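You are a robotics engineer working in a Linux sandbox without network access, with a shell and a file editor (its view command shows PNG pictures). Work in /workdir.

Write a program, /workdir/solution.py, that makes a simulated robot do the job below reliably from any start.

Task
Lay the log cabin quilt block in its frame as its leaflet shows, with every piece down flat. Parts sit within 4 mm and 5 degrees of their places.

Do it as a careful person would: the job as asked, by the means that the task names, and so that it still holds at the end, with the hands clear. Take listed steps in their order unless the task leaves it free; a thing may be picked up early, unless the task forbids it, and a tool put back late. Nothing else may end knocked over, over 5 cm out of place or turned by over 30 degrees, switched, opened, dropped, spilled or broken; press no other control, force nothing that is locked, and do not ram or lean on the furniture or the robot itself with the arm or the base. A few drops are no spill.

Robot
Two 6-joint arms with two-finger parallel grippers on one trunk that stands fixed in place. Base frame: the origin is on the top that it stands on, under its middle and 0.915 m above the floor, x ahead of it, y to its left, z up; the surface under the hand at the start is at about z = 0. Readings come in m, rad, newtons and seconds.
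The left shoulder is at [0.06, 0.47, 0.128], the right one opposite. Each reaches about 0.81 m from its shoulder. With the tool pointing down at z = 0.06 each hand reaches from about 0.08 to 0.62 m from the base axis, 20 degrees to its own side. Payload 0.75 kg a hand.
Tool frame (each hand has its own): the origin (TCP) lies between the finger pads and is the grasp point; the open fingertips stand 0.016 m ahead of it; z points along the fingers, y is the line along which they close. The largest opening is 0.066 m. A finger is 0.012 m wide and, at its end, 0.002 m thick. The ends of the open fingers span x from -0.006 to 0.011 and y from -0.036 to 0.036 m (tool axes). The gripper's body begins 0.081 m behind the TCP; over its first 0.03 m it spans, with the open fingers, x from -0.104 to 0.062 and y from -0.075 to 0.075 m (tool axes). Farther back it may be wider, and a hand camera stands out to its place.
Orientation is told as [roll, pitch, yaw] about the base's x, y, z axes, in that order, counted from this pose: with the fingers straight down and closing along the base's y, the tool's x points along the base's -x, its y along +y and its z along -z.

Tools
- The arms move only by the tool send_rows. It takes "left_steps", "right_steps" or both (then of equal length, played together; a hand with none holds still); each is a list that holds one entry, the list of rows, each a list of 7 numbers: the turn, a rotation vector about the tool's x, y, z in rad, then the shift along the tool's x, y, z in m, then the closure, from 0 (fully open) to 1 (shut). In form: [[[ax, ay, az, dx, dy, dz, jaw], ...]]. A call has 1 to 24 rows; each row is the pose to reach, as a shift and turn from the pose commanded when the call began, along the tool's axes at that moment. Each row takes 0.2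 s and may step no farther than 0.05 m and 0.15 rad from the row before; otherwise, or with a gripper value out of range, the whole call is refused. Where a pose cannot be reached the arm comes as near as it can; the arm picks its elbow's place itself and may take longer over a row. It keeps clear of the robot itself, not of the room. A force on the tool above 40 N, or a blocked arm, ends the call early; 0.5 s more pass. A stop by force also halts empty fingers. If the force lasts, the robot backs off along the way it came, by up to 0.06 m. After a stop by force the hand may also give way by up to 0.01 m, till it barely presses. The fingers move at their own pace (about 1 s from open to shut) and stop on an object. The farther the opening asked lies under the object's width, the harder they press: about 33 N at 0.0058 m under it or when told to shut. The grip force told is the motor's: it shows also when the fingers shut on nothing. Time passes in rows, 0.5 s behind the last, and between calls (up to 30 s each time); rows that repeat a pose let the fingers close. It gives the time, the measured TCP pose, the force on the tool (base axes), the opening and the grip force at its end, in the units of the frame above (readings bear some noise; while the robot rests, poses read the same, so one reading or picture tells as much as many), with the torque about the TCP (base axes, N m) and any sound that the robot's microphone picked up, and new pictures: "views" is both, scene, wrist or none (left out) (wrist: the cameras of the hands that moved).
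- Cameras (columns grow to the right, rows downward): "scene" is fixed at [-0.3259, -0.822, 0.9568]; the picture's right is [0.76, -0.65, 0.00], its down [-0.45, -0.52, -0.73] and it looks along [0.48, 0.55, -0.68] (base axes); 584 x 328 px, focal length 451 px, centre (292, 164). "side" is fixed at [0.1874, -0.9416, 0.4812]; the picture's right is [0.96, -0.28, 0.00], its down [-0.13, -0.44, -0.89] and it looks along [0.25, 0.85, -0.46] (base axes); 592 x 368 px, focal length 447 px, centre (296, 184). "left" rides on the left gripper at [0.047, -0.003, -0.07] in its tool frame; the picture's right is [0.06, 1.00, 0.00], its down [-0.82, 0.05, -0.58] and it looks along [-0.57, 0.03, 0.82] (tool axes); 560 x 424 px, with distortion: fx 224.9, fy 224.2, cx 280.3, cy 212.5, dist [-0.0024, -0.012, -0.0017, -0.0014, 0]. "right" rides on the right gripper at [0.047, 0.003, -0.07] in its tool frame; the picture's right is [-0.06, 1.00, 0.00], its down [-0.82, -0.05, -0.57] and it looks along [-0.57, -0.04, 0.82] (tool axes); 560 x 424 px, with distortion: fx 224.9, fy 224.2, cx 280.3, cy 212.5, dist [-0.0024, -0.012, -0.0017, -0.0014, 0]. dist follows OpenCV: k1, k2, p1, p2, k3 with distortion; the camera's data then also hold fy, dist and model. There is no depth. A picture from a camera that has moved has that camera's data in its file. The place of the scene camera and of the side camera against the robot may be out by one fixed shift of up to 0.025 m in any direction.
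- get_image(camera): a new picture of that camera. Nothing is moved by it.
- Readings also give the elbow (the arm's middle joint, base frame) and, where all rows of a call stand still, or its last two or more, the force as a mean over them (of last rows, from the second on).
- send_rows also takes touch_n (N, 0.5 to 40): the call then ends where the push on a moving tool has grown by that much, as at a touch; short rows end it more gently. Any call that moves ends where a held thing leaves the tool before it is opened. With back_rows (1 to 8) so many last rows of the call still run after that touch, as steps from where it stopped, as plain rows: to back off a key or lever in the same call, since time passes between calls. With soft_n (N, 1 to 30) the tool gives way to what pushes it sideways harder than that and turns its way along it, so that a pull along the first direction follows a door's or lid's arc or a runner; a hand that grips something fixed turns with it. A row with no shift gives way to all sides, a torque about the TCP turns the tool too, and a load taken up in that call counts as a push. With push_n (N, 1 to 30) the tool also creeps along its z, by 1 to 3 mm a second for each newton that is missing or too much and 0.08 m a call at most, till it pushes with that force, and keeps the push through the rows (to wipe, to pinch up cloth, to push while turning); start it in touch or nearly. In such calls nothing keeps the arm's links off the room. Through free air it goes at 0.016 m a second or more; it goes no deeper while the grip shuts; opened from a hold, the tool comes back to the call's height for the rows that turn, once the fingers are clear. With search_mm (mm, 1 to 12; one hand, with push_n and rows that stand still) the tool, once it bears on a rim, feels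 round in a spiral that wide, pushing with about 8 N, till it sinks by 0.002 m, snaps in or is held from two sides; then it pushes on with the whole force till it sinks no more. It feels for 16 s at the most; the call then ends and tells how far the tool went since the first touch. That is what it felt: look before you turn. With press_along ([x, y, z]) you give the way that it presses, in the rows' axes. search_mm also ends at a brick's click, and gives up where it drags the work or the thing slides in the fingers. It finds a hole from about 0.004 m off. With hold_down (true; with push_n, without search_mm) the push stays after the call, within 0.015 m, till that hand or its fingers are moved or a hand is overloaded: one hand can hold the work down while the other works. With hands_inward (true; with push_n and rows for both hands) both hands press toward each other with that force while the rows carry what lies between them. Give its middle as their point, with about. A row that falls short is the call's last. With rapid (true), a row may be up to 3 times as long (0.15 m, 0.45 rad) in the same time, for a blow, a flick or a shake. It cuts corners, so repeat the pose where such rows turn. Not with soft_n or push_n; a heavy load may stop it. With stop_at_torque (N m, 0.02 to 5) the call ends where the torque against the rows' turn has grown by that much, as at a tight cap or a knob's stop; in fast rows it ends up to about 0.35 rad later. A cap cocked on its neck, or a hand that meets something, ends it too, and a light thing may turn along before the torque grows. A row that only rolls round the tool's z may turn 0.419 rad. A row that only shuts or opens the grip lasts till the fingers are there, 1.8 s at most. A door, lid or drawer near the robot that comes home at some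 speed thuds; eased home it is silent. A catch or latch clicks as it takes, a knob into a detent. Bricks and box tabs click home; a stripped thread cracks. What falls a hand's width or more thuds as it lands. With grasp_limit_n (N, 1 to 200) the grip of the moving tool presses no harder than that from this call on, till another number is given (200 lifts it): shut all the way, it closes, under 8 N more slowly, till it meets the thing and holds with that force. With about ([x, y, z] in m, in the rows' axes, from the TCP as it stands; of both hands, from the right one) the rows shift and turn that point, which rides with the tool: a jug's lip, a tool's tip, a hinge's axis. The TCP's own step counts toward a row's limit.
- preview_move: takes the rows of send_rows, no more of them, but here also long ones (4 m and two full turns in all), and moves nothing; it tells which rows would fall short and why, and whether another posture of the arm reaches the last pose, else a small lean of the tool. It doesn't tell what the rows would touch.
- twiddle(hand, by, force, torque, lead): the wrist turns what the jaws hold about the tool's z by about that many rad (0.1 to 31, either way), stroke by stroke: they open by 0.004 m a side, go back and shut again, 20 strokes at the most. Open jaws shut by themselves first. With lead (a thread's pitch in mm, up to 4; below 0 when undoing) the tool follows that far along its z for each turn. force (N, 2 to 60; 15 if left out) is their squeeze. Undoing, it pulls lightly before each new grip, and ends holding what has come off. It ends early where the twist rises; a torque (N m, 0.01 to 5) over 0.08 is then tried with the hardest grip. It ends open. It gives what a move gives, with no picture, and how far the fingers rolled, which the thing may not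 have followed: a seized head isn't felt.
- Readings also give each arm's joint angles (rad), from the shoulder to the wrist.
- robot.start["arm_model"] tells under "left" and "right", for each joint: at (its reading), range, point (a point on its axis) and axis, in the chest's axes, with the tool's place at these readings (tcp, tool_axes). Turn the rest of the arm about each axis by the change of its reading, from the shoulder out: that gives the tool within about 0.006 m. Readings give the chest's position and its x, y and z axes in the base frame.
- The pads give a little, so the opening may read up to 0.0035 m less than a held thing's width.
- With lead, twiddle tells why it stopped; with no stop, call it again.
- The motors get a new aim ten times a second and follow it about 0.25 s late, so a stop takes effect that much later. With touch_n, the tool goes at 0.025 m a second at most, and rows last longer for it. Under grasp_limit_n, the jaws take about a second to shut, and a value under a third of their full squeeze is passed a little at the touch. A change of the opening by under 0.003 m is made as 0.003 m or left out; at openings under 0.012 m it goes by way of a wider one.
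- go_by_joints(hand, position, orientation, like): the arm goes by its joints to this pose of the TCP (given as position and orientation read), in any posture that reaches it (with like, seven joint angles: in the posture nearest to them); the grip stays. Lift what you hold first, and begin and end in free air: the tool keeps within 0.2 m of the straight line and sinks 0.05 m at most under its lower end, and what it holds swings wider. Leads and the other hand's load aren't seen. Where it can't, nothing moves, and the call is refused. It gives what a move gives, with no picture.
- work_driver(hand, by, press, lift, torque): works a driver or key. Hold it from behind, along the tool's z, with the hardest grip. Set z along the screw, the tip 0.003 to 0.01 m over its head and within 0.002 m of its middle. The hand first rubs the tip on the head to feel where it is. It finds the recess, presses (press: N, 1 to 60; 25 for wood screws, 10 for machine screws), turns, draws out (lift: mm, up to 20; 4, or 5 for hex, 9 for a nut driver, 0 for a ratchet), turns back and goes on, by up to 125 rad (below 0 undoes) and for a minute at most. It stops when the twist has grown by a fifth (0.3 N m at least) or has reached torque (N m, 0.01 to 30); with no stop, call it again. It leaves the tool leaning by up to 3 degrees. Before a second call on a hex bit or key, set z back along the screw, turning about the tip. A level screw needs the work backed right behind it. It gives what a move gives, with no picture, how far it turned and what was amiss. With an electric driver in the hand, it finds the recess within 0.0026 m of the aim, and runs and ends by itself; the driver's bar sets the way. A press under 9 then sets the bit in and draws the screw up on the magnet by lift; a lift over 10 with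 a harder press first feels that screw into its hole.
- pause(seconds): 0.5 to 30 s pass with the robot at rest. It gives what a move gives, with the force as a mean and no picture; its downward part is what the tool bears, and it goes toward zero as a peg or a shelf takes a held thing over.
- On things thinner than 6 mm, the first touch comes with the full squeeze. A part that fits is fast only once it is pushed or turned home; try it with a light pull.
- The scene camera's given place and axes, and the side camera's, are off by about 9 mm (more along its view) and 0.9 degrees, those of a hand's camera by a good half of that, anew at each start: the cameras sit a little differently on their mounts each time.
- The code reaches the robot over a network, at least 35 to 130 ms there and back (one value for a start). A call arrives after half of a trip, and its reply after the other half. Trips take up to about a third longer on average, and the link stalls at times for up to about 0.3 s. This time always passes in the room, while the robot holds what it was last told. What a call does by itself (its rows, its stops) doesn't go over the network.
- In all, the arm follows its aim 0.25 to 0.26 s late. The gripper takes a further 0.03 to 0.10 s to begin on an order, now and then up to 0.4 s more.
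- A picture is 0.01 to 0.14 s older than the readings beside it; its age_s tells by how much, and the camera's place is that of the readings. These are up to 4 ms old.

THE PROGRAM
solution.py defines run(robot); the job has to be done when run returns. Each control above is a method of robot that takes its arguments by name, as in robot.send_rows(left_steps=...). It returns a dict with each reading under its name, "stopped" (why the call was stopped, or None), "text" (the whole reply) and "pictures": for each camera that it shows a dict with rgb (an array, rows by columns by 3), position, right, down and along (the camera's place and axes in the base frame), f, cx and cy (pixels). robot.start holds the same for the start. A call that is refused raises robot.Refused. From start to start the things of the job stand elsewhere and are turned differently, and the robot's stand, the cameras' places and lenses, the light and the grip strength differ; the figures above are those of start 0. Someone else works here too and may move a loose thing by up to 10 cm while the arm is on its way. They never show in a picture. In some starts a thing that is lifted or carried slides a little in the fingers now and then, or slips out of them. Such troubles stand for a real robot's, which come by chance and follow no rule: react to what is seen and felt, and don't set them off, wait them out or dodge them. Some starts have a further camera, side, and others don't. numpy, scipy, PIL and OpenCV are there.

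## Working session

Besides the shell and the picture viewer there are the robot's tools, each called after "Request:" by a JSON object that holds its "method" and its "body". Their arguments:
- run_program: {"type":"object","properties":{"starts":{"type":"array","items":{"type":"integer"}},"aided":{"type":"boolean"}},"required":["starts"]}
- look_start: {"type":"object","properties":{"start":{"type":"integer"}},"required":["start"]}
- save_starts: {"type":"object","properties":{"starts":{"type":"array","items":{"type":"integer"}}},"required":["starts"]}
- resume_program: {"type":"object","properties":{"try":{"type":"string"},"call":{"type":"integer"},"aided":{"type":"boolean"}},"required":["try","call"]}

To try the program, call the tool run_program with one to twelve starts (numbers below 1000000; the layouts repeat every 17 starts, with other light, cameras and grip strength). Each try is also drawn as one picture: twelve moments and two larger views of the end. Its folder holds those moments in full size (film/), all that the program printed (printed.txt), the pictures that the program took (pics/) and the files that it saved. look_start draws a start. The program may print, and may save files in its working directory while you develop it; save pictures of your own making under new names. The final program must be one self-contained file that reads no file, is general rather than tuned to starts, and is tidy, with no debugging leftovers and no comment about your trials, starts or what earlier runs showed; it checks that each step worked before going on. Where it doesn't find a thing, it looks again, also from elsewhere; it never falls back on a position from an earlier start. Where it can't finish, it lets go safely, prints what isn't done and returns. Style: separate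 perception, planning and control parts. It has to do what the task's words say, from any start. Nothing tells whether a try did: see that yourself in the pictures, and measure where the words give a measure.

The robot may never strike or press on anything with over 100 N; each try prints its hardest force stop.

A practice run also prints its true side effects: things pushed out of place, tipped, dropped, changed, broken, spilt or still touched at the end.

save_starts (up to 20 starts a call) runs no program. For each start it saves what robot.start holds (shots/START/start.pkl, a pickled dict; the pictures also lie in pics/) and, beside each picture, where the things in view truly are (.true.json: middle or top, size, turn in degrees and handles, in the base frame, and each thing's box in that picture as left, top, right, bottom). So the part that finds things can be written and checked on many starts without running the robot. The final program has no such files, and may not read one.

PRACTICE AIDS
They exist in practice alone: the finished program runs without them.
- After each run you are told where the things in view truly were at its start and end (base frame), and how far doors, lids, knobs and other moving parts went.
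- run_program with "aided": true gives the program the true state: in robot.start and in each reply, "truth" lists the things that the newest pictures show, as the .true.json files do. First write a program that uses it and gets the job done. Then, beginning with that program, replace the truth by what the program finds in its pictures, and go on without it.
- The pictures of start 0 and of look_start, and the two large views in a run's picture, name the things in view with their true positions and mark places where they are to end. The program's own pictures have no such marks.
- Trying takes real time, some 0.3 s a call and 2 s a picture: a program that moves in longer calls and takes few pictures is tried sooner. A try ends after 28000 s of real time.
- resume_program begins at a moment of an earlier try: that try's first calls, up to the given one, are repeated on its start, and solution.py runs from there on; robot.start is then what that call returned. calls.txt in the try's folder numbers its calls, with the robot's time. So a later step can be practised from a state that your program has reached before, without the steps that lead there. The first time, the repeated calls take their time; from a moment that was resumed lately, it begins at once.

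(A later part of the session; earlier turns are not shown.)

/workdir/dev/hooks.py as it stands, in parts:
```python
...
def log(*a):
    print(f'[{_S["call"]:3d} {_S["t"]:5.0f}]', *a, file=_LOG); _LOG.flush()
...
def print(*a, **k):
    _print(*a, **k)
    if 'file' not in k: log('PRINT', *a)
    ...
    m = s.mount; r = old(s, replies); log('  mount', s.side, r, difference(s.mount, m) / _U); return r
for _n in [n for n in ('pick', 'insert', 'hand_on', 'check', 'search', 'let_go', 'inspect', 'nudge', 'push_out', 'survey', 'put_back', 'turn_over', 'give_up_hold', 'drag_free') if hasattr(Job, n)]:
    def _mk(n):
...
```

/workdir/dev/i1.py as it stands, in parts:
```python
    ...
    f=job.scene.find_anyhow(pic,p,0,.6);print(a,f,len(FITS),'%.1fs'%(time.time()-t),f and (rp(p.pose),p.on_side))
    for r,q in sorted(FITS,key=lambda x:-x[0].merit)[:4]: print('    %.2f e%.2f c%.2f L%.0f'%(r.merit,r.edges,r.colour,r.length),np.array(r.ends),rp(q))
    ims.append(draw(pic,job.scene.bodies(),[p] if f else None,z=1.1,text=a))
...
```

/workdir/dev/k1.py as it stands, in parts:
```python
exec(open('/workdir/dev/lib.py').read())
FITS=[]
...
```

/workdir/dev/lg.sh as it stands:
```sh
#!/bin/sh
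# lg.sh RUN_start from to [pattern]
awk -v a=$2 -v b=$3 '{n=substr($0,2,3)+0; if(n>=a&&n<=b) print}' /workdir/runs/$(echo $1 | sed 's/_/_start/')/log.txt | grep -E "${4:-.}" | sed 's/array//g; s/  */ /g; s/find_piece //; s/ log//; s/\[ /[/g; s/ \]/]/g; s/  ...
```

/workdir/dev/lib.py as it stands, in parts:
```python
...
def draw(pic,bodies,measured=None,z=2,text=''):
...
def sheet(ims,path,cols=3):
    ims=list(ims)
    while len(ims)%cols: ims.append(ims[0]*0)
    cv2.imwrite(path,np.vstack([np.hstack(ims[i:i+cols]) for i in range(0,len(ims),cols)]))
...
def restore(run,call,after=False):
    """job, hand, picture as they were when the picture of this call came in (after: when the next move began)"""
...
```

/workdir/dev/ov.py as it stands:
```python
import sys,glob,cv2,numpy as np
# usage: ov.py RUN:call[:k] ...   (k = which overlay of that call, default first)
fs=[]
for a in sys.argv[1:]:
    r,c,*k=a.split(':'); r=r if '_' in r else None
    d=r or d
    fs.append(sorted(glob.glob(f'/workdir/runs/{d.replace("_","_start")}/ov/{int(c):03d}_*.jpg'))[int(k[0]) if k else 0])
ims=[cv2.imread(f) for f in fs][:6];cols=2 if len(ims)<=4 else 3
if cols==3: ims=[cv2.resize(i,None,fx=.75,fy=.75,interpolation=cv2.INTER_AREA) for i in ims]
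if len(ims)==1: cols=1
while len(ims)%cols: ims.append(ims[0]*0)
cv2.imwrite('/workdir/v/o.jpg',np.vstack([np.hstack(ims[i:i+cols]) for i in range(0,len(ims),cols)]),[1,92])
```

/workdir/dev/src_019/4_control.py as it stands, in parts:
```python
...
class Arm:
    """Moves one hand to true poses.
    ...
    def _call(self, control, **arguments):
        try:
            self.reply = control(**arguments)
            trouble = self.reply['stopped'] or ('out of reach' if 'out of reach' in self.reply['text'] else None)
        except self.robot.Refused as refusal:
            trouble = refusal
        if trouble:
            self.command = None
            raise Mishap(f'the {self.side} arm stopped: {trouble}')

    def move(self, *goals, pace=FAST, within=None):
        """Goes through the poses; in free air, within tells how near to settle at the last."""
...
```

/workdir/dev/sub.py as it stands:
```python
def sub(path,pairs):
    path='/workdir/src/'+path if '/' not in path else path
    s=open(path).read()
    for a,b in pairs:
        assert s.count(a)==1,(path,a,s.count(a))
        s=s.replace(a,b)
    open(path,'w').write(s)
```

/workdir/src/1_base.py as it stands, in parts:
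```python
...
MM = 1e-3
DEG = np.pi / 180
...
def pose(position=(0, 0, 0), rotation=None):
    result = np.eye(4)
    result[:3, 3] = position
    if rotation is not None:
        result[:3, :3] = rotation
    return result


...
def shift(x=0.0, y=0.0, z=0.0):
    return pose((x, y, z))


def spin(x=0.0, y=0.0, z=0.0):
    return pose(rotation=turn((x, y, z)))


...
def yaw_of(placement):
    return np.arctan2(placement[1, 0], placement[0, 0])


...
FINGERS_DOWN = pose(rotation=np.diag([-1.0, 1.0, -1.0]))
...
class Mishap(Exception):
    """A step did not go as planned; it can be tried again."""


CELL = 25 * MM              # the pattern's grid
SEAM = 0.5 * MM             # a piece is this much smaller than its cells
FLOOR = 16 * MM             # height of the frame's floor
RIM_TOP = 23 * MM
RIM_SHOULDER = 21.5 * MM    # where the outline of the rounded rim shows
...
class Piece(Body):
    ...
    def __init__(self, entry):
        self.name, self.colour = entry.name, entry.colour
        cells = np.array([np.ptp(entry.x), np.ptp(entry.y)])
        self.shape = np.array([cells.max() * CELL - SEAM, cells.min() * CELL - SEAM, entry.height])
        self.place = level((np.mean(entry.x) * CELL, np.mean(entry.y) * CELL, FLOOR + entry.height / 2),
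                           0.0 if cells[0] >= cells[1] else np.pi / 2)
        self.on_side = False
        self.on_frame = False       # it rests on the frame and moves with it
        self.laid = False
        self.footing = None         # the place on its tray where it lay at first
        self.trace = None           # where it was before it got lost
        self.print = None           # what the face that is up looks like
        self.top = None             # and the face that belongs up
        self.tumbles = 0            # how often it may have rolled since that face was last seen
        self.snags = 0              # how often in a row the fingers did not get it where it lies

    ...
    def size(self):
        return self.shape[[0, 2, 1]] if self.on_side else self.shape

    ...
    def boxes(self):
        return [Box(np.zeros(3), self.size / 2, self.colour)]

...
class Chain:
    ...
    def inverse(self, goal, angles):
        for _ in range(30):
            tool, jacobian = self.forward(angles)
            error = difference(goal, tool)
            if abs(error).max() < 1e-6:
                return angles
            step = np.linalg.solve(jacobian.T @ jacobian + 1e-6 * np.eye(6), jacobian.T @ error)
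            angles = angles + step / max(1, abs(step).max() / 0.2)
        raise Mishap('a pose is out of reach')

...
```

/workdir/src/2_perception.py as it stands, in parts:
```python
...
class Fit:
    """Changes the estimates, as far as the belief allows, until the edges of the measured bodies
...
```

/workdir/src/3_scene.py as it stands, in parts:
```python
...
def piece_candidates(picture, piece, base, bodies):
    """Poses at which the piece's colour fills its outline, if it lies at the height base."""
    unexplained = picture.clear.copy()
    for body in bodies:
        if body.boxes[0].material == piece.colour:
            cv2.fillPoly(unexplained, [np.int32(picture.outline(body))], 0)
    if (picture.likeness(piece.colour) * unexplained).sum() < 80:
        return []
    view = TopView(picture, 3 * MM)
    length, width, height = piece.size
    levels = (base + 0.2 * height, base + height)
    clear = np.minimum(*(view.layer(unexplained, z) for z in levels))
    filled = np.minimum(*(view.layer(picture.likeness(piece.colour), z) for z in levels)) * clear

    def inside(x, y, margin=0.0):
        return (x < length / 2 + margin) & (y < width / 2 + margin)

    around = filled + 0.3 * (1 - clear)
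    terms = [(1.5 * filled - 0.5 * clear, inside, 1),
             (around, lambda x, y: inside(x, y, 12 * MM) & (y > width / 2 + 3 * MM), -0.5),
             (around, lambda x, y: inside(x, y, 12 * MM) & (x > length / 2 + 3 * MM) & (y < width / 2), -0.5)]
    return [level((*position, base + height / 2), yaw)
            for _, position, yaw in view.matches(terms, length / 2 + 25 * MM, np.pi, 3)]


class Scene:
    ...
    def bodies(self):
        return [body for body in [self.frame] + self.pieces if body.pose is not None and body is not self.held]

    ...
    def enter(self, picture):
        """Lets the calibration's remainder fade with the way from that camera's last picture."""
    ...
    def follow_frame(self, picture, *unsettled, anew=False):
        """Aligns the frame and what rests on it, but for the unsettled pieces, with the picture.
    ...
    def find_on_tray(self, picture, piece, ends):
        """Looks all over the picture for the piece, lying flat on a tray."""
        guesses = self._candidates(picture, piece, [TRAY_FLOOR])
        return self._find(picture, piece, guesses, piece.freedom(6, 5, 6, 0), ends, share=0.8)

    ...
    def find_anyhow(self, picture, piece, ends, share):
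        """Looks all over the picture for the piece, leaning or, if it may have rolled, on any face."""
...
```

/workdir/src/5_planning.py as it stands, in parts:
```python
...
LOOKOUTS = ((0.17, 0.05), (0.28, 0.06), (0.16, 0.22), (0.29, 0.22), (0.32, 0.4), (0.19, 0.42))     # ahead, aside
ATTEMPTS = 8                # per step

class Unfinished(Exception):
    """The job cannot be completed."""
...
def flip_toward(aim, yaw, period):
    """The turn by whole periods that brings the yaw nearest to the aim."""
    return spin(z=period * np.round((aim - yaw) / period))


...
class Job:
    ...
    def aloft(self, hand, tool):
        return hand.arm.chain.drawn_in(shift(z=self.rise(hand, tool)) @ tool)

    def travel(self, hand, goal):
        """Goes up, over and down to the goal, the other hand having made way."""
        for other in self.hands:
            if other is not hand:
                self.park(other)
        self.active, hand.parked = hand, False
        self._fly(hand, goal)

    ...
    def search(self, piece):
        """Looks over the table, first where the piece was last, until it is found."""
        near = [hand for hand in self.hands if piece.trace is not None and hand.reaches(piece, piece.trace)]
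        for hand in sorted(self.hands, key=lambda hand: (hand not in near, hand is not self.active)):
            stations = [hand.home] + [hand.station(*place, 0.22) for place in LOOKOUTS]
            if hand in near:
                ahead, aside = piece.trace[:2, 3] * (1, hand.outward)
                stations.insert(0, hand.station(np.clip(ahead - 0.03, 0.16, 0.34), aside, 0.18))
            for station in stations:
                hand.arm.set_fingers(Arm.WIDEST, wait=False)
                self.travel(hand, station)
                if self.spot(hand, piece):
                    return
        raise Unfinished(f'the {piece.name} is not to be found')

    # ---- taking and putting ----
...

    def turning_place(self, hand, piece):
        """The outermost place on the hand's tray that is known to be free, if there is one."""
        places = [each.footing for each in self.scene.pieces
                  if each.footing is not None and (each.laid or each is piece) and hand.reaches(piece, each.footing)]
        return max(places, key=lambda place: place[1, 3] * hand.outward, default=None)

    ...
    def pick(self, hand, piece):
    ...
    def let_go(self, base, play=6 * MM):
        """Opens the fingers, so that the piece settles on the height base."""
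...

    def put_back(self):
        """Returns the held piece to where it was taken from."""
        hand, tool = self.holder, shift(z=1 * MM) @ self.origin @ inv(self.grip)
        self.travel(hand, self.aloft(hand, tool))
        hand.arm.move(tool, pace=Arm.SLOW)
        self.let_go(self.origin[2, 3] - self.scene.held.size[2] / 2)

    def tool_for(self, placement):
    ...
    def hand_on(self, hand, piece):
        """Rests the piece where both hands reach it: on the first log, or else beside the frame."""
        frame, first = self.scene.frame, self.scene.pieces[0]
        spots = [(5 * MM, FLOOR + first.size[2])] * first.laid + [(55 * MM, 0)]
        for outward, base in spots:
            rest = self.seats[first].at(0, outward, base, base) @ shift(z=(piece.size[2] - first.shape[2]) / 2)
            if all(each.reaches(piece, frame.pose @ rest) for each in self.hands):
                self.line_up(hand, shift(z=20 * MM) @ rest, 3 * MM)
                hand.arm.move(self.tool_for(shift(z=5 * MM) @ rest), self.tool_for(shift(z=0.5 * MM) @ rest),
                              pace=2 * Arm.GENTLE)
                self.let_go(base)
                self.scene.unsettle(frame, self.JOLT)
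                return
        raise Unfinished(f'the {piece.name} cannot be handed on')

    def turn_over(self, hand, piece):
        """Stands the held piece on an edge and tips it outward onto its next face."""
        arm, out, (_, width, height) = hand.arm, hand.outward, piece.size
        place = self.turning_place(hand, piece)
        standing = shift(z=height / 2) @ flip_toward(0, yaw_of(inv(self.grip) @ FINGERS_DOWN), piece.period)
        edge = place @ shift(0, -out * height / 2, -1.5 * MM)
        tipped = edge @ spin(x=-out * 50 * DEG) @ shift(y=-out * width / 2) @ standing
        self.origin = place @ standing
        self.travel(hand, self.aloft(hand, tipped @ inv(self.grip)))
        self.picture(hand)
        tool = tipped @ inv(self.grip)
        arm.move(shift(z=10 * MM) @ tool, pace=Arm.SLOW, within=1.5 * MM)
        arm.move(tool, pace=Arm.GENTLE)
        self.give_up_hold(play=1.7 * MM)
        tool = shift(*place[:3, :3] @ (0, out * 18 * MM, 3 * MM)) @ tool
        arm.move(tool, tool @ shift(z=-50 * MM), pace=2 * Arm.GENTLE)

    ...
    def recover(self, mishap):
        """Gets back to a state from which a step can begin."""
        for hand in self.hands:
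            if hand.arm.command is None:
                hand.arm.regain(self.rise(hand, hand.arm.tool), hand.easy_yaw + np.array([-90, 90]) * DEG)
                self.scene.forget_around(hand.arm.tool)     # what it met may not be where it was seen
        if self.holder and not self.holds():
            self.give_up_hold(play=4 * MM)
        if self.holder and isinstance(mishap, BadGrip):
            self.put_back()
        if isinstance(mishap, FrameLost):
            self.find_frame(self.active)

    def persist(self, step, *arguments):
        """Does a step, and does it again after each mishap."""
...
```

View /workdir/v/o.jpg

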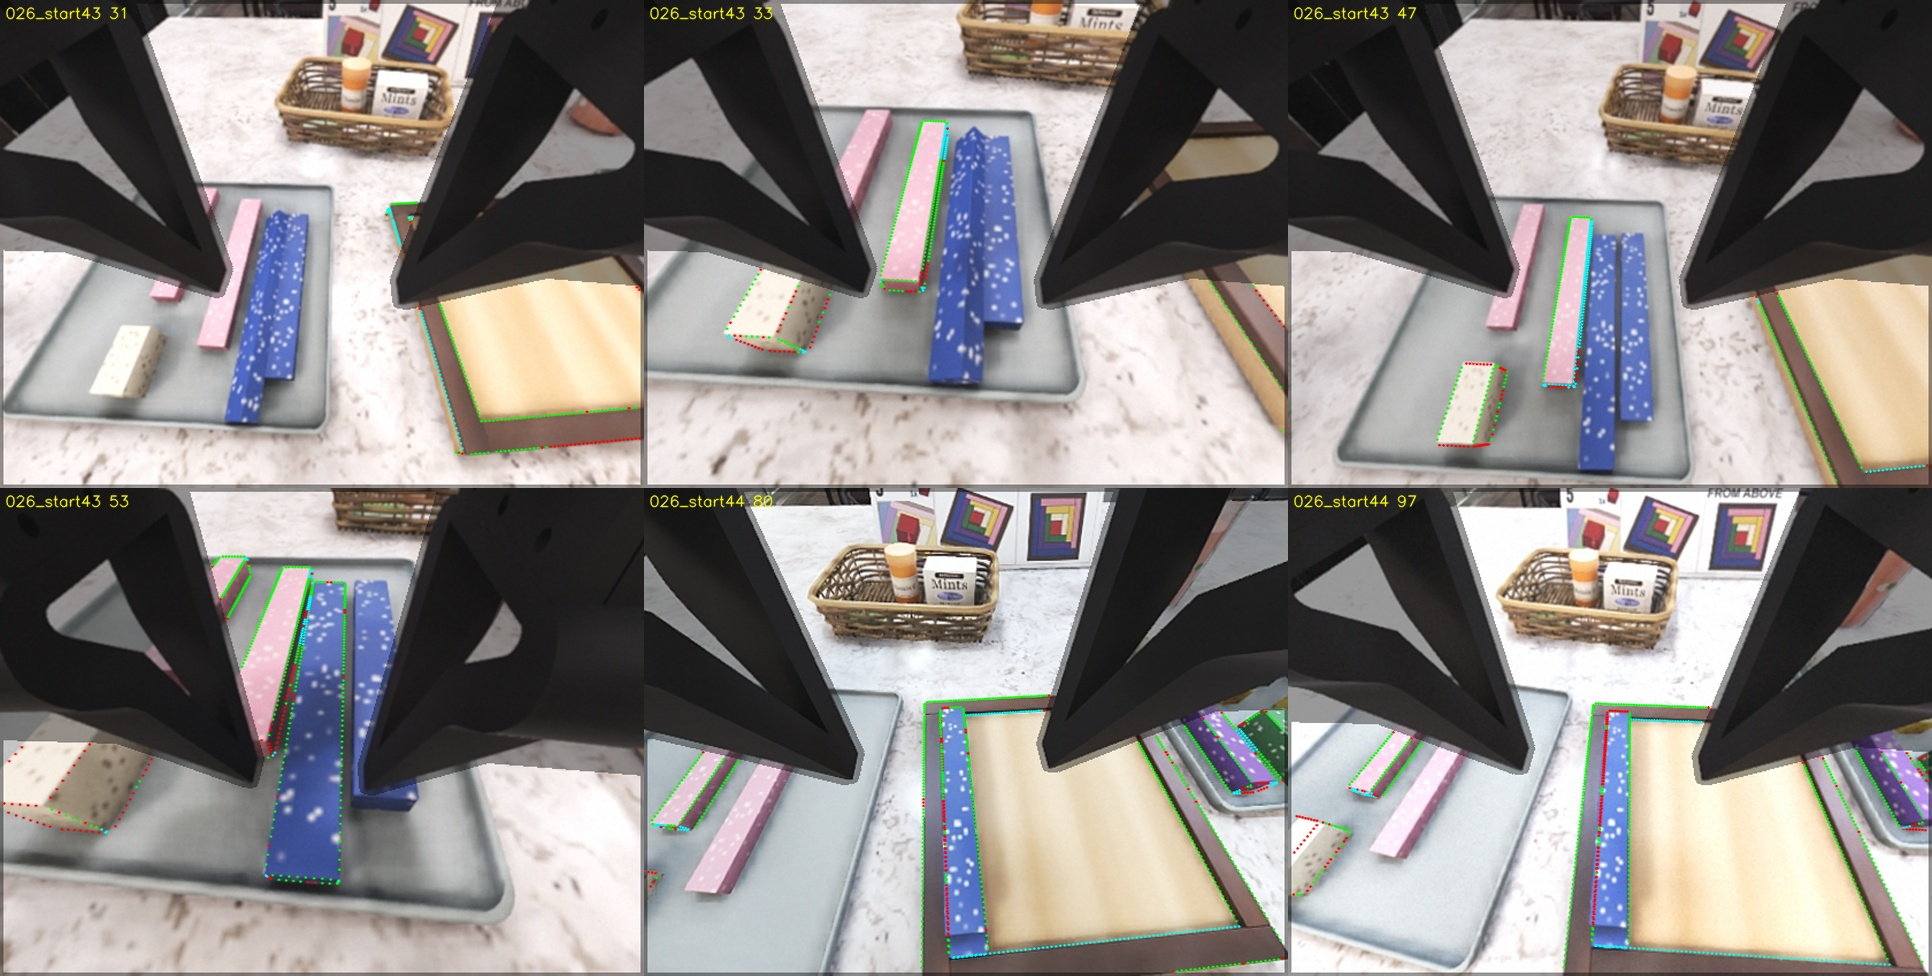

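```bash
cd /workdir && export OMP_NUM_THREADS=1; cp -r src dev/src_026; python3 - <<'EOF'
exec(open('/workdir/dev/sub.py').read())
sub('1_base.py',[('''    """A step did not go as planned; it can be tried again."""

''','''    """A step did not go as planned; it can be tried again."""


class OutOfReach(Mishap):
    """The arm does not get to a pose."""

'''),
("raise Mishap('a pose is out of reach')","raise OutOfReach('a pose is out of reach')"),
('''        self.snags = 0 ''','''        self.elusive = False        # it may lie on top of a piece of its own colour
        self.snags = 0 ''')])
sub('4_control.py',[('''            raise Mishap(f'the {self.side} arm stopped: {trouble}')''',
'''            raise (OutOfReach if trouble == 'out of reach' else Mishap)(f'the {self.side} arm stopped: {trouble}')''')])
sub('3_scene.py',[('''        if body.boxes[0].material == piece.colour:
''','''        if body.boxes[0].material == piece.colour and not piece.elusive:
''')])
sub('5_planning.py',[('''        raise Unfinished(f'the {piece.name} is not to be found')
''','''        piece.elusive = not piece.elusive
        raise Mishap(f'the {piece.name} is not to be found')
'''),
('''        tipped = edge @ spin(x=-out * 50 * DEG) @ shift(y=-out * width / 2) @ standing
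        self.origin = place @ standing
''','''        lean = max(50 * DEG, np.arctan2(width, height) + OVERLEAN)
        tipped = edge @ spin(x=-out * lean) @ shift(y=-out * width / 2) @ standing
'''),
('''ATTEMPTS = 8 ''','''OVERLEAN = 3 * DEG
ATTEMPTS = 8 '''),
('''    def put_back(self):
        """Returns the held piece to where it was taken from."""
        hand, tool = self.holder, shift(z=1 * MM) @ self.origin @ inv(self.grip)
        self.travel(hand, self.aloft(hand, tool))
        hand.arm.move(tool, pace=Arm.SLOW)
        self.let_go(self.origin[2, 3] - self.scene.held.size[2] / 2)
''','''    def standing(self):
        """The held piece's pose over a place, the way round that it is held."""
        piece = self.scene.held
        return shift(z=piece.size[2] / 2) @ flip_toward(0, yaw_of(inv(self.grip) @ FINGERS_DOWN), piece.period)

    def set_down(self):
        """Puts the held piece on a free place, or else back to where it was taken from."""
        hand, piece = self.holder, self.scene.held
        place = self.free_place(hand, piece)
        rest = self.origin if place is None else place @ self.standing()
        tool = shift(z=1 * MM) @ rest @ inv(self.grip)
        self.travel(hand, self.aloft(hand, tool))
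        hand.arm.move(tool, pace=Arm.SLOW)
        self.let_go(rest[2, 3] - piece.size[2] / 2)
'''),
('''        standing = shift(z=height / 2) @ flip_toward(0, yaw_of(inv(self.grip) @ FINGERS_DOWN), piece.period)
''',''),
('''@ shift(y=-out * width / 2) @ standing
''','''@ shift(y=-out * width / 2) @ self.standing()
'''),
('''        if self.holder and isinstance(mishap, BadGrip):
            self.put_back()''','''        if self.holder and isinstance(mishap, (BadGrip, OutOfReach)):
            self.set_down()'''),
('''            self.put_back()
        for hand''','''            self.set_down()
        for hand'''),
])
s=open('/workdir/src/5_planning.py').read().replace('turning_place','free_place');open('/workdir/src/5_planning.py','w').write(s)
s=open('/workdir/dev/hooks.py').read().replace("'put_back'","'set_down'");open('/workdir/dev/hooks.py','w').write(s)
EOF
cat > dev/k2.py <<'EOF'
exec(open('/workdir/dev/lib.py').read())
FITS=[]
_o=Fit.support
def sup(s,*b):
    r=_o(s,*b);FITS.append((r,b[0].pose));return r
Fit.support=sup
def rp(p):
    e=Rotation.from_matrix(p[:3,:3]).as_euler('xyz')/DEG;return np.r_[p[:3,3]/MM,e]
ims=[]
for a in sys.argv[1:]:
    run,c,name=a.split(':');run=run.replace('_','_start')
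    job,h,pic=restore(run,int(c));p=job.scene.pieces[int(name)];FITS.clear();t=time.time();p.elusive=True;p.tumbles=1
    if job.scene.held is p: job.scene.held=None
    f=job.scene.find_anyhow(pic,p,0,.6);print(a,f,len(FITS),'%.1fs'%(time.time()-t),f and (rp(p.pose),p.on_side))
    for r,q in sorted(FITS,key=lambda x:-x[0].merit)[:5]: print('    %.2f e%.2f c%.2f L%.0f'%(r.merit,r.edges,r.colour,r.length),np.array(r.ends),rp(q))
    ims.append(draw(pic,job.scene.bodies(),[p] if f else None,z=1.1,text=a))
sheet(ims,'/workdir/v/o.jpg',3)
EOF
python3 dev/k2.py 026_44:80:1 026_44:97:1 026_44:67:1 026_44:60:1 026_44:84:1 026_44:101:1
```

```text
026_44:80:1 True 40 4.0s (array([220.601,  27.838,  37.681,  -7.585,  -0.004,   0.458]), False)
    1.46 e0.97 c1.00 L617 [1. 1.] [220.601  27.838  37.681 172.415  -0.004   0.458]
    1.31 e0.94 c1.00 L419 [0.7] [226.752  28.476  34.179  -1.723   2.861   0.716]
    1.30 e1.00 c1.00 L33 [] [212.374  27.45   12.509   0.039   0.009   0.029]
    1.30 e1.00 c1.00 L28 [] [212.374  27.213  12.478 112.608   0.078  -0.255]
    1.30 e1.00 c1.00 L80 [] [212.369  28.191  12.572 134.916  -0.412   0.654]
026_44:97:1 True 48 3.5s (array([209.795,  28.821,  43.871,  -3.062,  -0.471,   0.962]), False)
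    1.32 e0.93 c0.98 L424 [0.972] [209.795  28.821  43.871  -3.062  -0.471   0.962]
    1.30 e0.83 c0.98 L447 [0.732 1.   ] [219.886  28.988  30.184 168.529  -4.417   0.69 ]
    1.30 e1.00 c0.98 L154 [] [238.439  34.393  12.345  21.06    0.511   0.653]
    1.23 e0.77 c0.95 L624 [1.    0.749] [219.621  27.619  44.617 164.489   4.092   1.103]
    1.23 e0.80 c0.88 L649 [0.625 0.97 ] [210.316  27.105  50.828 162.32    1.987   0.968]
026_44:67:1 True 64 4.9s (array([208.106,  28.403,  53.245,   1.842,   2.473,  -0.507]), False)
    1.40 e1.00 c1.00 L225 [1.] [226.397  31.106  26.095  -2.816   1.591  -0.259]
    1.32 e0.86 c0.95 L768 [1.    0.746] [208.694  28.283  47.634 158.625  -0.6    -0.376]
    1.32 e0.88 c0.96 L761 [0.75  0.746] [209.556  28.24   47.055 158.441  -0.63   -0.361]
    1.31 e0.87 c0.96 L760 [0.75  0.746] [209.686  28.212  46.744 158.503  -0.802  -0.344]
    1.30 e0.87 c0.91 L555 [0.875 0.68 ] [208.106  28.403  53.245   1.842   2.473  -0.507]
026_44:60:1 True 48 4.5s (array([201.237,  35.496,  40.063,  -0.57 ,  -1.367,   0.337]), False)
    1.24 e0.82 c0.97 L188 [0.986 0.366] [230.257  38.284  26.294  -1.257   0.917   0.74 ]
    1.20 e0.77 c0.97 L198 [0.593 0.75 ] [230.556  39.838  25.332  11.215   1.384   0.863]
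    1.18 e0.77 c0.96 L258 [0.986 0.25 ] [201.237  35.496  40.063  -0.57   -1.367   0.337]
    1.16 e0.86 c1.00 L266 [] [185.626  20.062  13.467  95.461   0.043   0.607]
    1.11 e0.68 c0.95 L457 [0.981 0.436] [191.897  32.116  58.2     0.227   6.992   2.009]
026_44:84:1 True 48 3.5s (array([221.047,  29.981,  35.158,  -3.925,  -1.854,   0.103]), False)
    1.41 e0.91 c1.00 L415 [1. 1.] [221.047  29.981  35.158 176.075  -1.854   0.103]
    1.39 e0.91 c0.96 L601 [1.    0.875] [209.158  19.676  59.886 163.514   3.595   1.813]
    1.37 e0.89 c0.96 L594 [1.    0.875] [209.291  19.814  59.153 162.764   3.026   1.484]
    1.37 e0.87 c1.00 L546 [1. 1.] [220.324  27.135  42.249 172.417   1.926   1.493]
    1.34 e0.87 c0.96 L520 [0.833 1.   ] [209.709  20.265  59.71  -13.947   4.024   2.211]
026_44:101:1 True 48 4.5s (array([229.583,  27.867,  25.604, -13.902,  -0.104,   0.745]), False)
    1.42 e0.95 c0.99 L366 [0.997 0.7  ] [229.583  27.867  25.604 166.098  -0.104   0.745]
    1.39 e0.92 c0.99 L336 [0.7 1. ] [208.14   27.655  24.453 167.354  -0.326   0.536]
    1.35 e0.95 c0.99 L412 [0.994] [208.226  29.616  35.584   1.559   1.011   0.779]
    1.35 e0.95 c0.99 L332 [0.996] [208.093  28.978  30.578  -0.443   1.614   0.714]
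    1.30 e0.91 c0.99 L241 [1.] [207.455  24.512  24.058  92.726   1.823   0.751]
```

```bash
cd /workdir && export OMP_NUM_THREADS=1; python3 - <<'EOF'
exec(open('/workdir/dev/sub.py').read())
sub('5_planning.py',[('''        """Rests the piece where both hands reach it: on the first log, or else beside the frame."""
        frame, first = self.scene.frame, self.scene.pieces[0]
        spots = [(5 * MM, FLOOR + first.size[2])] * first.laid + [(55 * MM, 0)]
''','''        """Rests the piece where both hands reach it: on the first log, or else beside the frame.  The
        second log would hardly show on the first, so it goes on the frame's floor."""
        frame, (first, second) = self.scene.frame, self.scene.pieces[:2]
        spots = [(-45 * MM, FLOOR)] * (piece is second) + [(5 * MM, FLOOR + first.size[2])] * first.laid
        spots.append((55 * MM, 0))
''')])
EOF
cat > dev/k3.py <<'EOF'
exec(open('/workdir/dev/k2.py').read().split('ims=[]')[0])
for a in sys.argv[1:]:
    run,c,name=a.split(':');run=run.replace('_','_start')
    job,h,pic=restore(run,int(c));sc=job.scene;p=sc.pieces[int(name)];FITS.clear();t=time.time();p.elusive=True;p.tumbles=0
    if sc.held is p: sc.held=None
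    p.pose=None; sc.enter(pic); print(sc.follow_frame(pic)); FITS.clear()
    f=sc.find_on_tray(pic,p,1); print('tray',f)
    p.tumbles=1
    f=sc.find_anyhow(pic,p,1,.8);print(a,f,len(FITS),'%.1fs'%(time.time()-t),f and (rp(p.pose),p.on_side))
    for r,q in sorted(FITS,key=lambda x:-x[0].merit)[:5]: print('    %.2f e%.2f c%.2f L%.0f'%(r.merit,r.edges,r.colour,r.length),np.array(r.ends),rp(q))
EOF
python3 dev/k3.py 026_44:67:1
cat > dev/extra_turn.py <<'EOF'
ATTEMPTS = 3
def _work(s):
    global OVERLEAN
    for hand in (s.right, s.left): s.persist(s.survey, hand)
    def once(piece, over, shallow):
        global OVERLEAN
        OVERLEAN = over * DEG
        if piece.pose is None: s.search(piece)
        hand = s.left if piece.pose[1, 3] > 0 else s.right
        piece.snags = 0
        if shallow: piece.snags = 1; s.origin = pose()
        was = piece.on_side
        s.pick(hand, piece); s.turn_over(hand, piece); s.search(piece)
        log('TURNED', piece.name, over, shallow, 'side', was, '->', piece.on_side, 'tumbles', piece.tumbles)
        piece.tumbles = min(piece.tumbles, 1)
    for i, over, shallow in ((0, 3, 0), (0, 3, 0), (0, 3, 1), (0, 3, 1), (0, 7, 0), (0, 7, 0), (12, 3, 0), (12, 3, 0)):
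        s.persist(once, s.scene.pieces[i], over, shallow)
Job.work = _work
EOF
cp dev/extra_turn.py dev/extra.py; dev/build.sh
```

```text
True
tray False
026_44:67:1 True 66 6.1s (array([203.798,  31.109,  52.115,   2.01 ,   2.889,   0.437]), False)
    1.38 e0.98 c1.00 L222 [1.] [221.962  34.203  24.829  -3.579   1.74    0.59 ]
    1.32 e0.88 c0.95 L761 [0.75  0.747] [205.246  31.044  45.726 158.826  -0.317   0.551]
    1.32 e0.88 c0.96 L760 [0.75  0.747] [205.361  31.039  45.577 158.8    -0.377   0.559]
    1.32 e0.86 c1.00 L404 [1.    0.525] [231.76   33.258  27.689 168.216  -0.778   0.182]
    1.31 e0.88 c0.95 L760 [0.75  0.747] [205.287  31.039  45.643 158.814  -0.373   0.554]
2050 solution.py
```

Request:
{"method": "run_program", "body": {"starts": [43,46,50]}}

```text
start 43: the program ran to its end; ended at 148 s after 69 calls; force stops 2, the hardest at 42 N; side effects: none; picture: runs/027_start43/film.png
truly, at the start (base frame, m): quilt block frame middle [0.243, -0.129, 0.012], turned 7.0 degrees; long blue log middle [0.246, 0.292, 0.013], turned 1.0 degrees; short blue log middle [0.237, 0.112, 0.013], turned 1.0 degrees; long pink log middle [0.258, 0.172, 0.013], turned 1.0 degrees; short pink log middle [0.287, 0.233, 0.013], turned 1.0 degrees; long purple log middle [0.356, -0.507, 0.017], turned 3.0 degrees; short purple log middle [0.252, -0.332, 0.017], turned 3.0 degrees; long yellow log middle [0.361, -0.387, 0.017], turned 3.0 degrees; short yellow log middle [0.245, -0.452, 0.017], turned 3.0 degrees; long green log middle [0.377, -0.446, 0.021], turned 3.0 degrees; short green log middle [0.23, -0.393, 0.021], turned 3.0 degrees; long cream log middle [0.383, -0.326, 0.021], turned 3.0 degrees; short cream log middle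 [0.155, 0.23, 0.021], turned 1.0 degrees; red hearth square middle [0.224, -0.513, 0.025], turned 3.0 degrees; short log tray middle [0.31, -0.422, 0.007], turned -87.0 degrees; long log tray middle [0.248, 0.199, 0.007], turned -89.0 degrees
truly, at the end (base frame, m): quilt block frame middle [0.243, -0.129, 0.012], turned 7.0 degrees; long blue log middle [0.229, 0.302, 0.013], turned 2.0 degrees; short blue log middle [0.237, 0.111, 0.013], turned 1.0 degrees; long pink log middle [0.258, 0.172, 0.013], turned 1.0 degrees; short pink log middle [0.287, 0.232, 0.013], turned 1.0 degrees; long purple log middle [0.356, -0.507, 0.017], turned 3.0 degrees; short purple log middle [0.252, -0.332, 0.017], turned 3.0 degrees; long yellow log middle [0.361, -0.387, 0.017], turned 3.0 degrees; short yellow log middle [0.245, -0.452, 0.017], turned 3.0 degrees; long green log middle [0.377, -0.446, 0.021], turned 3.0 degrees; short green log middle [0.23, -0.393, 0.021], turned 3.0 degrees; long cream log middle [0.383, -0.326, 0.021], turned 3.0 degrees; short cream log middle [0.155, 0.23, 0.021], turned 1.0 degrees; red hearth square middle [0.224, -0.513, 0.025], turned 3.0 degrees; long log tray middle [0.248, 0.199, 0.007], turned -89.0 degrees; short log tray middle [0.31, -0.422, 0.007], turned -87.0 degrees
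Mishap: the left arm stopped: stopped in row 8 (left hand): the force on the tool passed its limit at 41 N (the readings are from after the stop); the commanded pose is now the measured one.
Mishap: the long blue log is not in the fingers.
Mishap: the left arm stopped: stopped in row 6 (left hand): the force on the tool passed its limit at 42 N (the readings are from after the stop); the commanded pose is now the measured one.
Not done, as the left arm stopped: stopped in row 6 (left hand): the force on the tool passed its limit at 42 N (the readings are from after the stop); the commanded pose is now the measured one.  Not laid: long blue log, short blue log, long pink log, short pink log, long purple log, short purple log, long yellow log, short yellow log, long green log, short green log, long cream log, short cream log, red hearth square.

start 46: the program ran to its end; ended at 326 s after 137 calls; force stops 2, the hardest at 43 N; side effects: none; picture: runs/027_start46/film.png
truly, at the start (base frame, m): quilt block frame middle [0.283, -0.09, 0.012], turned -101.0 degrees; long blue log middle [0.291, 0.309, 0.013], turned -8.0 degrees; short blue log middle [0.255, 0.132, 0.013], turned -8.0 degrees; long pink log middle [0.285, 0.189, 0.013], turned -8.0 degrees; short pink log middle [0.323, 0.244, 0.013], turned -8.0 degrees; long purple log middle [0.349, -0.489, 0.017], turned -1.0 degrees; short purple log middle [0.256, -0.307, 0.017], turned -1.0 degrees; long yellow log middle [0.361, -0.369, 0.017], turned -1.0 degrees; short yellow log middle [0.241, -0.427, 0.017], turned -1.0 degrees; long green log middle [0.373, -0.429, 0.021], turned -1.0 degrees; short green log middle [0.23, -0.367, 0.021], turned -1.0 degrees; long cream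 log middle [0.387, -0.309, 0.021], turned -1.0 degrees; short cream log middle [0.192, 0.262, 0.021], turned -8.0 degrees; red hearth square middle [0.216, -0.487, 0.025], turned -1.0 degrees; sugar packet middle [0.52, 0.031, 0.01], turned -98.0 degrees; cocoa packet middle [0.511, -0.034, 0.01], turned -98.0 degrees
truly, at the end (base frame, m): quilt block frame middle [0.283, -0.09, 0.012], turned -101.0 degrees; long blue log middle [0.293, 0.308, 0.013], turned -8.0 degrees; short blue log middle [0.255, 0.132, 0.013], turned -8.0 degrees; long pink log middle [0.285, 0.189, 0.013], turned -8.0 degrees; short pink log middle [0.323, 0.244, 0.013], turned -8.0 degrees; long purple log middle [0.349, -0.489, 0.017], turned -1.0 degrees; short purple log middle [0.256, -0.307, 0.017], turned -1.0 degrees; long yellow log middle [0.361, -0.369, 0.017], turned -1.0 degrees; short yellow log middle [0.241, -0.427, 0.017], turned -1.0 degrees; long green log middle [0.373, -0.429, 0.021], turned -1.0 degrees; short green log middle [0.23, -0.367, 0.021], turned -1.0 degrees; long cream log middle [0.387, -0.309, 0.021], turned -1.0 degrees; short cream log middle [0.192, 0.262, 0.021], turned -8.0 degrees; red hearth square middle [0.216, -0.487, 0.025], turned -1.0 degrees; long log tray middle [0.279, 0.217, 0.007], turned -98.0 degrees; short log tray middle [0.307, -0.401, 0.007], turned -91.0 degrees
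truly, parts that move: first island drawer slides from 0 (shut) to 400 (open) mm: 0 at the start, 0 to 0 on the way, 0 at the end
Mishap: the left arm stopped: stopped in row 7 (left hand): the force on the tool passed its limit at 43 N (the readings are from after the stop); the commanded pose is now the measured one.
Mishap: the long blue log is not in the fingers.
Mishap: the left arm stopped: stopped in row 6 (left hand): the force on the tool passed its limit at 43 N (the readings are from after the stop); the commanded pose is now the measured one.
Not done, as the left arm stopped: stopped in row 6 (left hand): the force on the tool passed its limit at 43 N (the readings are from after the stop); the commanded pose is now the measured one.  Not laid: long blue log, short blue log, long pink log, short pink log, long purple log, short purple log, long yellow log, short yellow log, long green log, short green log, long cream log, short cream log, red hearth square.

start 50: the program ran to its end; ended at 161 s after 76 calls; force stops 1, the hardest at 60 N; side effects: none; picture: runs/027_start50/film.png
truly, at the start (base frame, m): quilt block frame middle [0.217, -0.081, 0.012], turned -99.0 degrees; long blue log middle [0.232, 0.321, 0.013], turned 14.0 degrees; short blue log middle [0.264, 0.143, 0.013], turned 14.0 degrees; long pink log middle [0.271, 0.207, 0.013], turned 14.0 degrees; short pink log middle [0.286, 0.272, 0.013], turned 14.0 degrees; long purple log middle [0.385, -0.48, 0.017], turned 8.0 degrees; short purple log middle [0.264, -0.316, 0.017], turned 8.0 degrees; long yellow log middle [0.378, -0.359, 0.017], turned 8.0 degrees; short yellow log middle [0.269, -0.436, 0.017], turned 8.0 degrees; long green log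 middle [0.399, -0.417, 0.021], turned 8.0 degrees; short green log middle [0.248, -0.379, 0.021], turned 8.0 degrees; long cream log middle [0.394, -0.296, 0.021], turned 8.0 degrees; short cream log middle [0.157, 0.241, 0.021], turned 14.0 degrees; red hearth square middle [0.254, -0.499, 0.025], turned 8.0 degrees; long log tray middle [0.255, 0.231, 0.007], turned -76.0 degrees; sugar packet middle [0.52, 0.031, 0.01], turned -98.0 degrees
truly, at the end (base frame, m): quilt block frame middle [0.217, -0.081, 0.012], turned -99.0 degrees; long blue log middle [0.233, 0.322, 0.013], turned 14.0 degrees; short blue log middle [0.264, 0.143, 0.013], turned 14.0 degrees; long pink log middle [0.271, 0.207, 0.013], turned 14.0 degrees; short pink log middle [0.286, 0.272, 0.013], turned 14.0 degrees; long purple log middle [0.385, -0.48, 0.017], turned 8.0 degrees; short purple log middle [0.264, -0.316, 0.017], turned 8.0 degrees; long yellow log middle [0.378, -0.359, 0.017], turned 8.0 degrees; short yellow log middle [0.269, -0.436, 0.017], turned 8.0 degrees; long green log middle [0.399, -0.417, 0.021], turned 8.0 degrees; short green log middle [0.248, -0.379, 0.021], turned 8.0 degrees; long cream log middle [0.394, -0.296, 0.021], turned 8.0 degrees; short cream log middle [0.158, 0.241, 0.021], turned 14.0 degrees; red hearth square middle [0.254, -0.499, 0.025], turned 8.0 degrees; long log tray middle [0.255, 0.231, 0.007], turned -76.0 degrees; short log tray middle [0.33, -0.4, 0.007], turned -82.0 degrees
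truly, parts that move: first island drawer slides from 0 (shut) to 400 (open) mm: 0 at the start, 0 to 0 on the way, 0 at the end
Mishap: the left arm stopped: out of reach.
Mishap: the left arm stopped: out of reach.
Mishap: the left arm stopped: stopped in row 6 (left hand): the force on the tool passed its limit at 60 N (the readings are from after the stop); the commanded pose is now the measured one.
Not done, as the left arm stopped: stopped in row 6 (left hand): the force on the tool passed its limit at 60 N (the readings are from after the stop); the commanded pose is now the measured one.  Not laid: long blue log, short blue log, long pink log, short pink log, long purple log, short purple log, long yellow log, short yellow log, long green log, short green log, long cream log, short cream log, red hearth square.
```

```bash
cd /workdir && for s in 43 46 50; do echo == $s; W=150 dev/lg.sh 027_$s 0 300 "TURNED|PRINT"; done
```

```text
== 43
[37 87] TURNED long blue 3 0 side False -> False tumbles 0
[49 110] PRINT Mishap: the left arm stopped: stopped in row 8 (left hand): the force on the tool passed its limit at 41 N (the readings are from after
[53 117] PRINT Mishap: the long blue is not in the fingers.
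[66 142] PRINT Mishap: the left arm stopped: stopped in row 6 (left hand): the force on the tool passed its limit at 42 N (the readings are from after
[66 142] PRINT Not done, as the left arm stopped: stopped in row 6 (left hand): the force on the tool passed its limit at 42 N (the readings are from 
== 46
[37 85] TURNED long blue 3 0 side False -> False tumbles 0
[54 127] TURNED long blue 3 0 side False -> False tumbles 0
[72 168] TURNED long blue 3 1 side False -> False tumbles 0
[91 211] TURNED long blue 3 1 side False -> False tumbles 0
[106 241] PRINT Mishap: the left arm stopped: stopped in row 7 (left hand): the force on the tool passed its limit at 43 N (the readings are from afte
[110 248] PRINT Mishap: the long blue is not in the fingers.
[131 313] PRINT Mishap: the left arm stopped: stopped in row 6 (left hand): the force on the tool passed its limit at 43 N (the readings are from afte
[131 313] PRINT Not done, as the left arm stopped: stopped in row 6 (left hand): the force on the tool passed its limit at 43 N (the readings are from
== 50
[36 81] PRINT Mishap: the left arm stopped: out of reach.
[53 114] PRINT Mishap: the left arm stopped: out of reach.
[70 147] PRINT Mishap: the left arm stopped: stopped in row 6 (left hand): the force on the tool passed its limit at 60 N (the readings are from after
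[70 147] PRINT Not done, as the left arm stopped: stopped in row 6 (left hand): the force on the tool passed its limit at 60 N (the readings are from 
```

```bash
cd /workdir && W=150 dev/lg.sh 027_46 26 37 ""; W=150 dev/lg.sh 027_43 26 37 "move|held"; python3 dev/ov.py 027_46:30 :35 027_43:30 :35 2>&1 | tail -1; ls runs/027_start46/film runs/027_start43/film
```

```text
[27 57] move l [286.3 306.3 84.4] -11 miss [-0.6 -0.3 -1.6 0.2 0.2 -0.] calls 1 op 23.4
[27 57] TURN_OVER left long blue
[28 61] move l [287.6 312.9 83.3] -11 miss [-0.3 0. -0.3 0.3 -0.2 -0.3] calls 1 op 23.4
[29 61] held [0.96] [-1.3 -0.1 8.9 -0.1 -0.1 0.] 
[30 64] move l [288.1 312.8 36.1] -11 miss [0.8 -0.1 -0.3 0.3 -0.1 -0.] calls 1 op 23.4
[31 66] move l [288.1 312.8 26.1] -11 miss [2.3 0. 6.1 0.1 -0.2 0.7] calls 1 op 23.4
[31 66] GIVE_UP_HOLD
[33 72] move l [299.8 373.6 53.1] -11 miss [0.8 0.6 -1.7 -0. 0.3 0.] calls 1 op 26.3
[33 72] SEARCH long blue
[34 76] move l [256.9 300.4 180.] 0 miss [0. 0.6 -0.6 0.1 0.3 -0.] calls 1 op 65.9
[35 76] find_anyhow e0 long blue True (([281.8, 286.9, 13.5]), ([6.3, -0.9, -12.5]), 1)
[36 85] move l [208.8 303.1 88.] -13 miss [-0.7 -0.1 1.2 0. -0. -0.] calls 1 op 65.9
[37 85] find_on_tray e1 long blue True (([281.1, 283.6, 15.]), ([0., 0., -12.7]), 1)
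[37 85] print long blue top [0.99] [0.6 -0. 0.5 -0.1 0. -0.1]
[37 85] TURNED long blue 3 0 side False -> False tumbles 0
[37 85] PICK left long blue
[26 55] move l [242.9 287.8 85.1] 1 miss [-0.5 1. -0.9 0.3 0.3 -0.1] calls 1 op 23.4
[27 59] move l [242.6 294.6 83.6] 1 miss [0. -0.2 0.8 0.4 -0.4 -0.] calls 1 op 23.4
[28 59] held [0.94] [-1.4 0. 8.4 0. 0.3 -0.1] 
[30 64] move l [243.2 294.5 35.5] 1 miss [0.9 1. -1.3 0.5 -0.2 -0.1] calls 2 op 23.4
[31 66] move l [243.2 294.5 25.5] 1 miss [2.3 0.9 6.7 -0.4 0.4 0.7] calls 1 op 23.4
[33 71] move l [241.8 356.5 52.3] 1 miss [0.8 1.1 -1.1 0.1 0.3 0.1] calls 1 op 26.4
[34 75] move l [214.6 282.2 180.] 0 miss [-0.9 1.4 -1.2 0.1 0.1 -0.2] calls 1 op 66.0
[36 87] move l [175.4 269.3 88.] 3 miss [1.1 0.1 1.8 0.2 -0.1 -0.3] calls 1 op 66.0
IndexError: list index out of range
runs/027_start43/film:
00_0s.png
01_18s.png
02_31s.png
03_46s.png
04_59s.png
05_71s.png
06_87s.png
07_99s.png
08_112s.png
09_129s.png
10_136s.png
11_148s.png

runs/027_start46/film:
00_0s.png
01_17s.png
02_44s.png
03_64s.png
04_90s.png
05_109s.png
06_135s.png
07_169s.png
08_203s.png
09_238s.png
10_291s.png
11_326s.png
```

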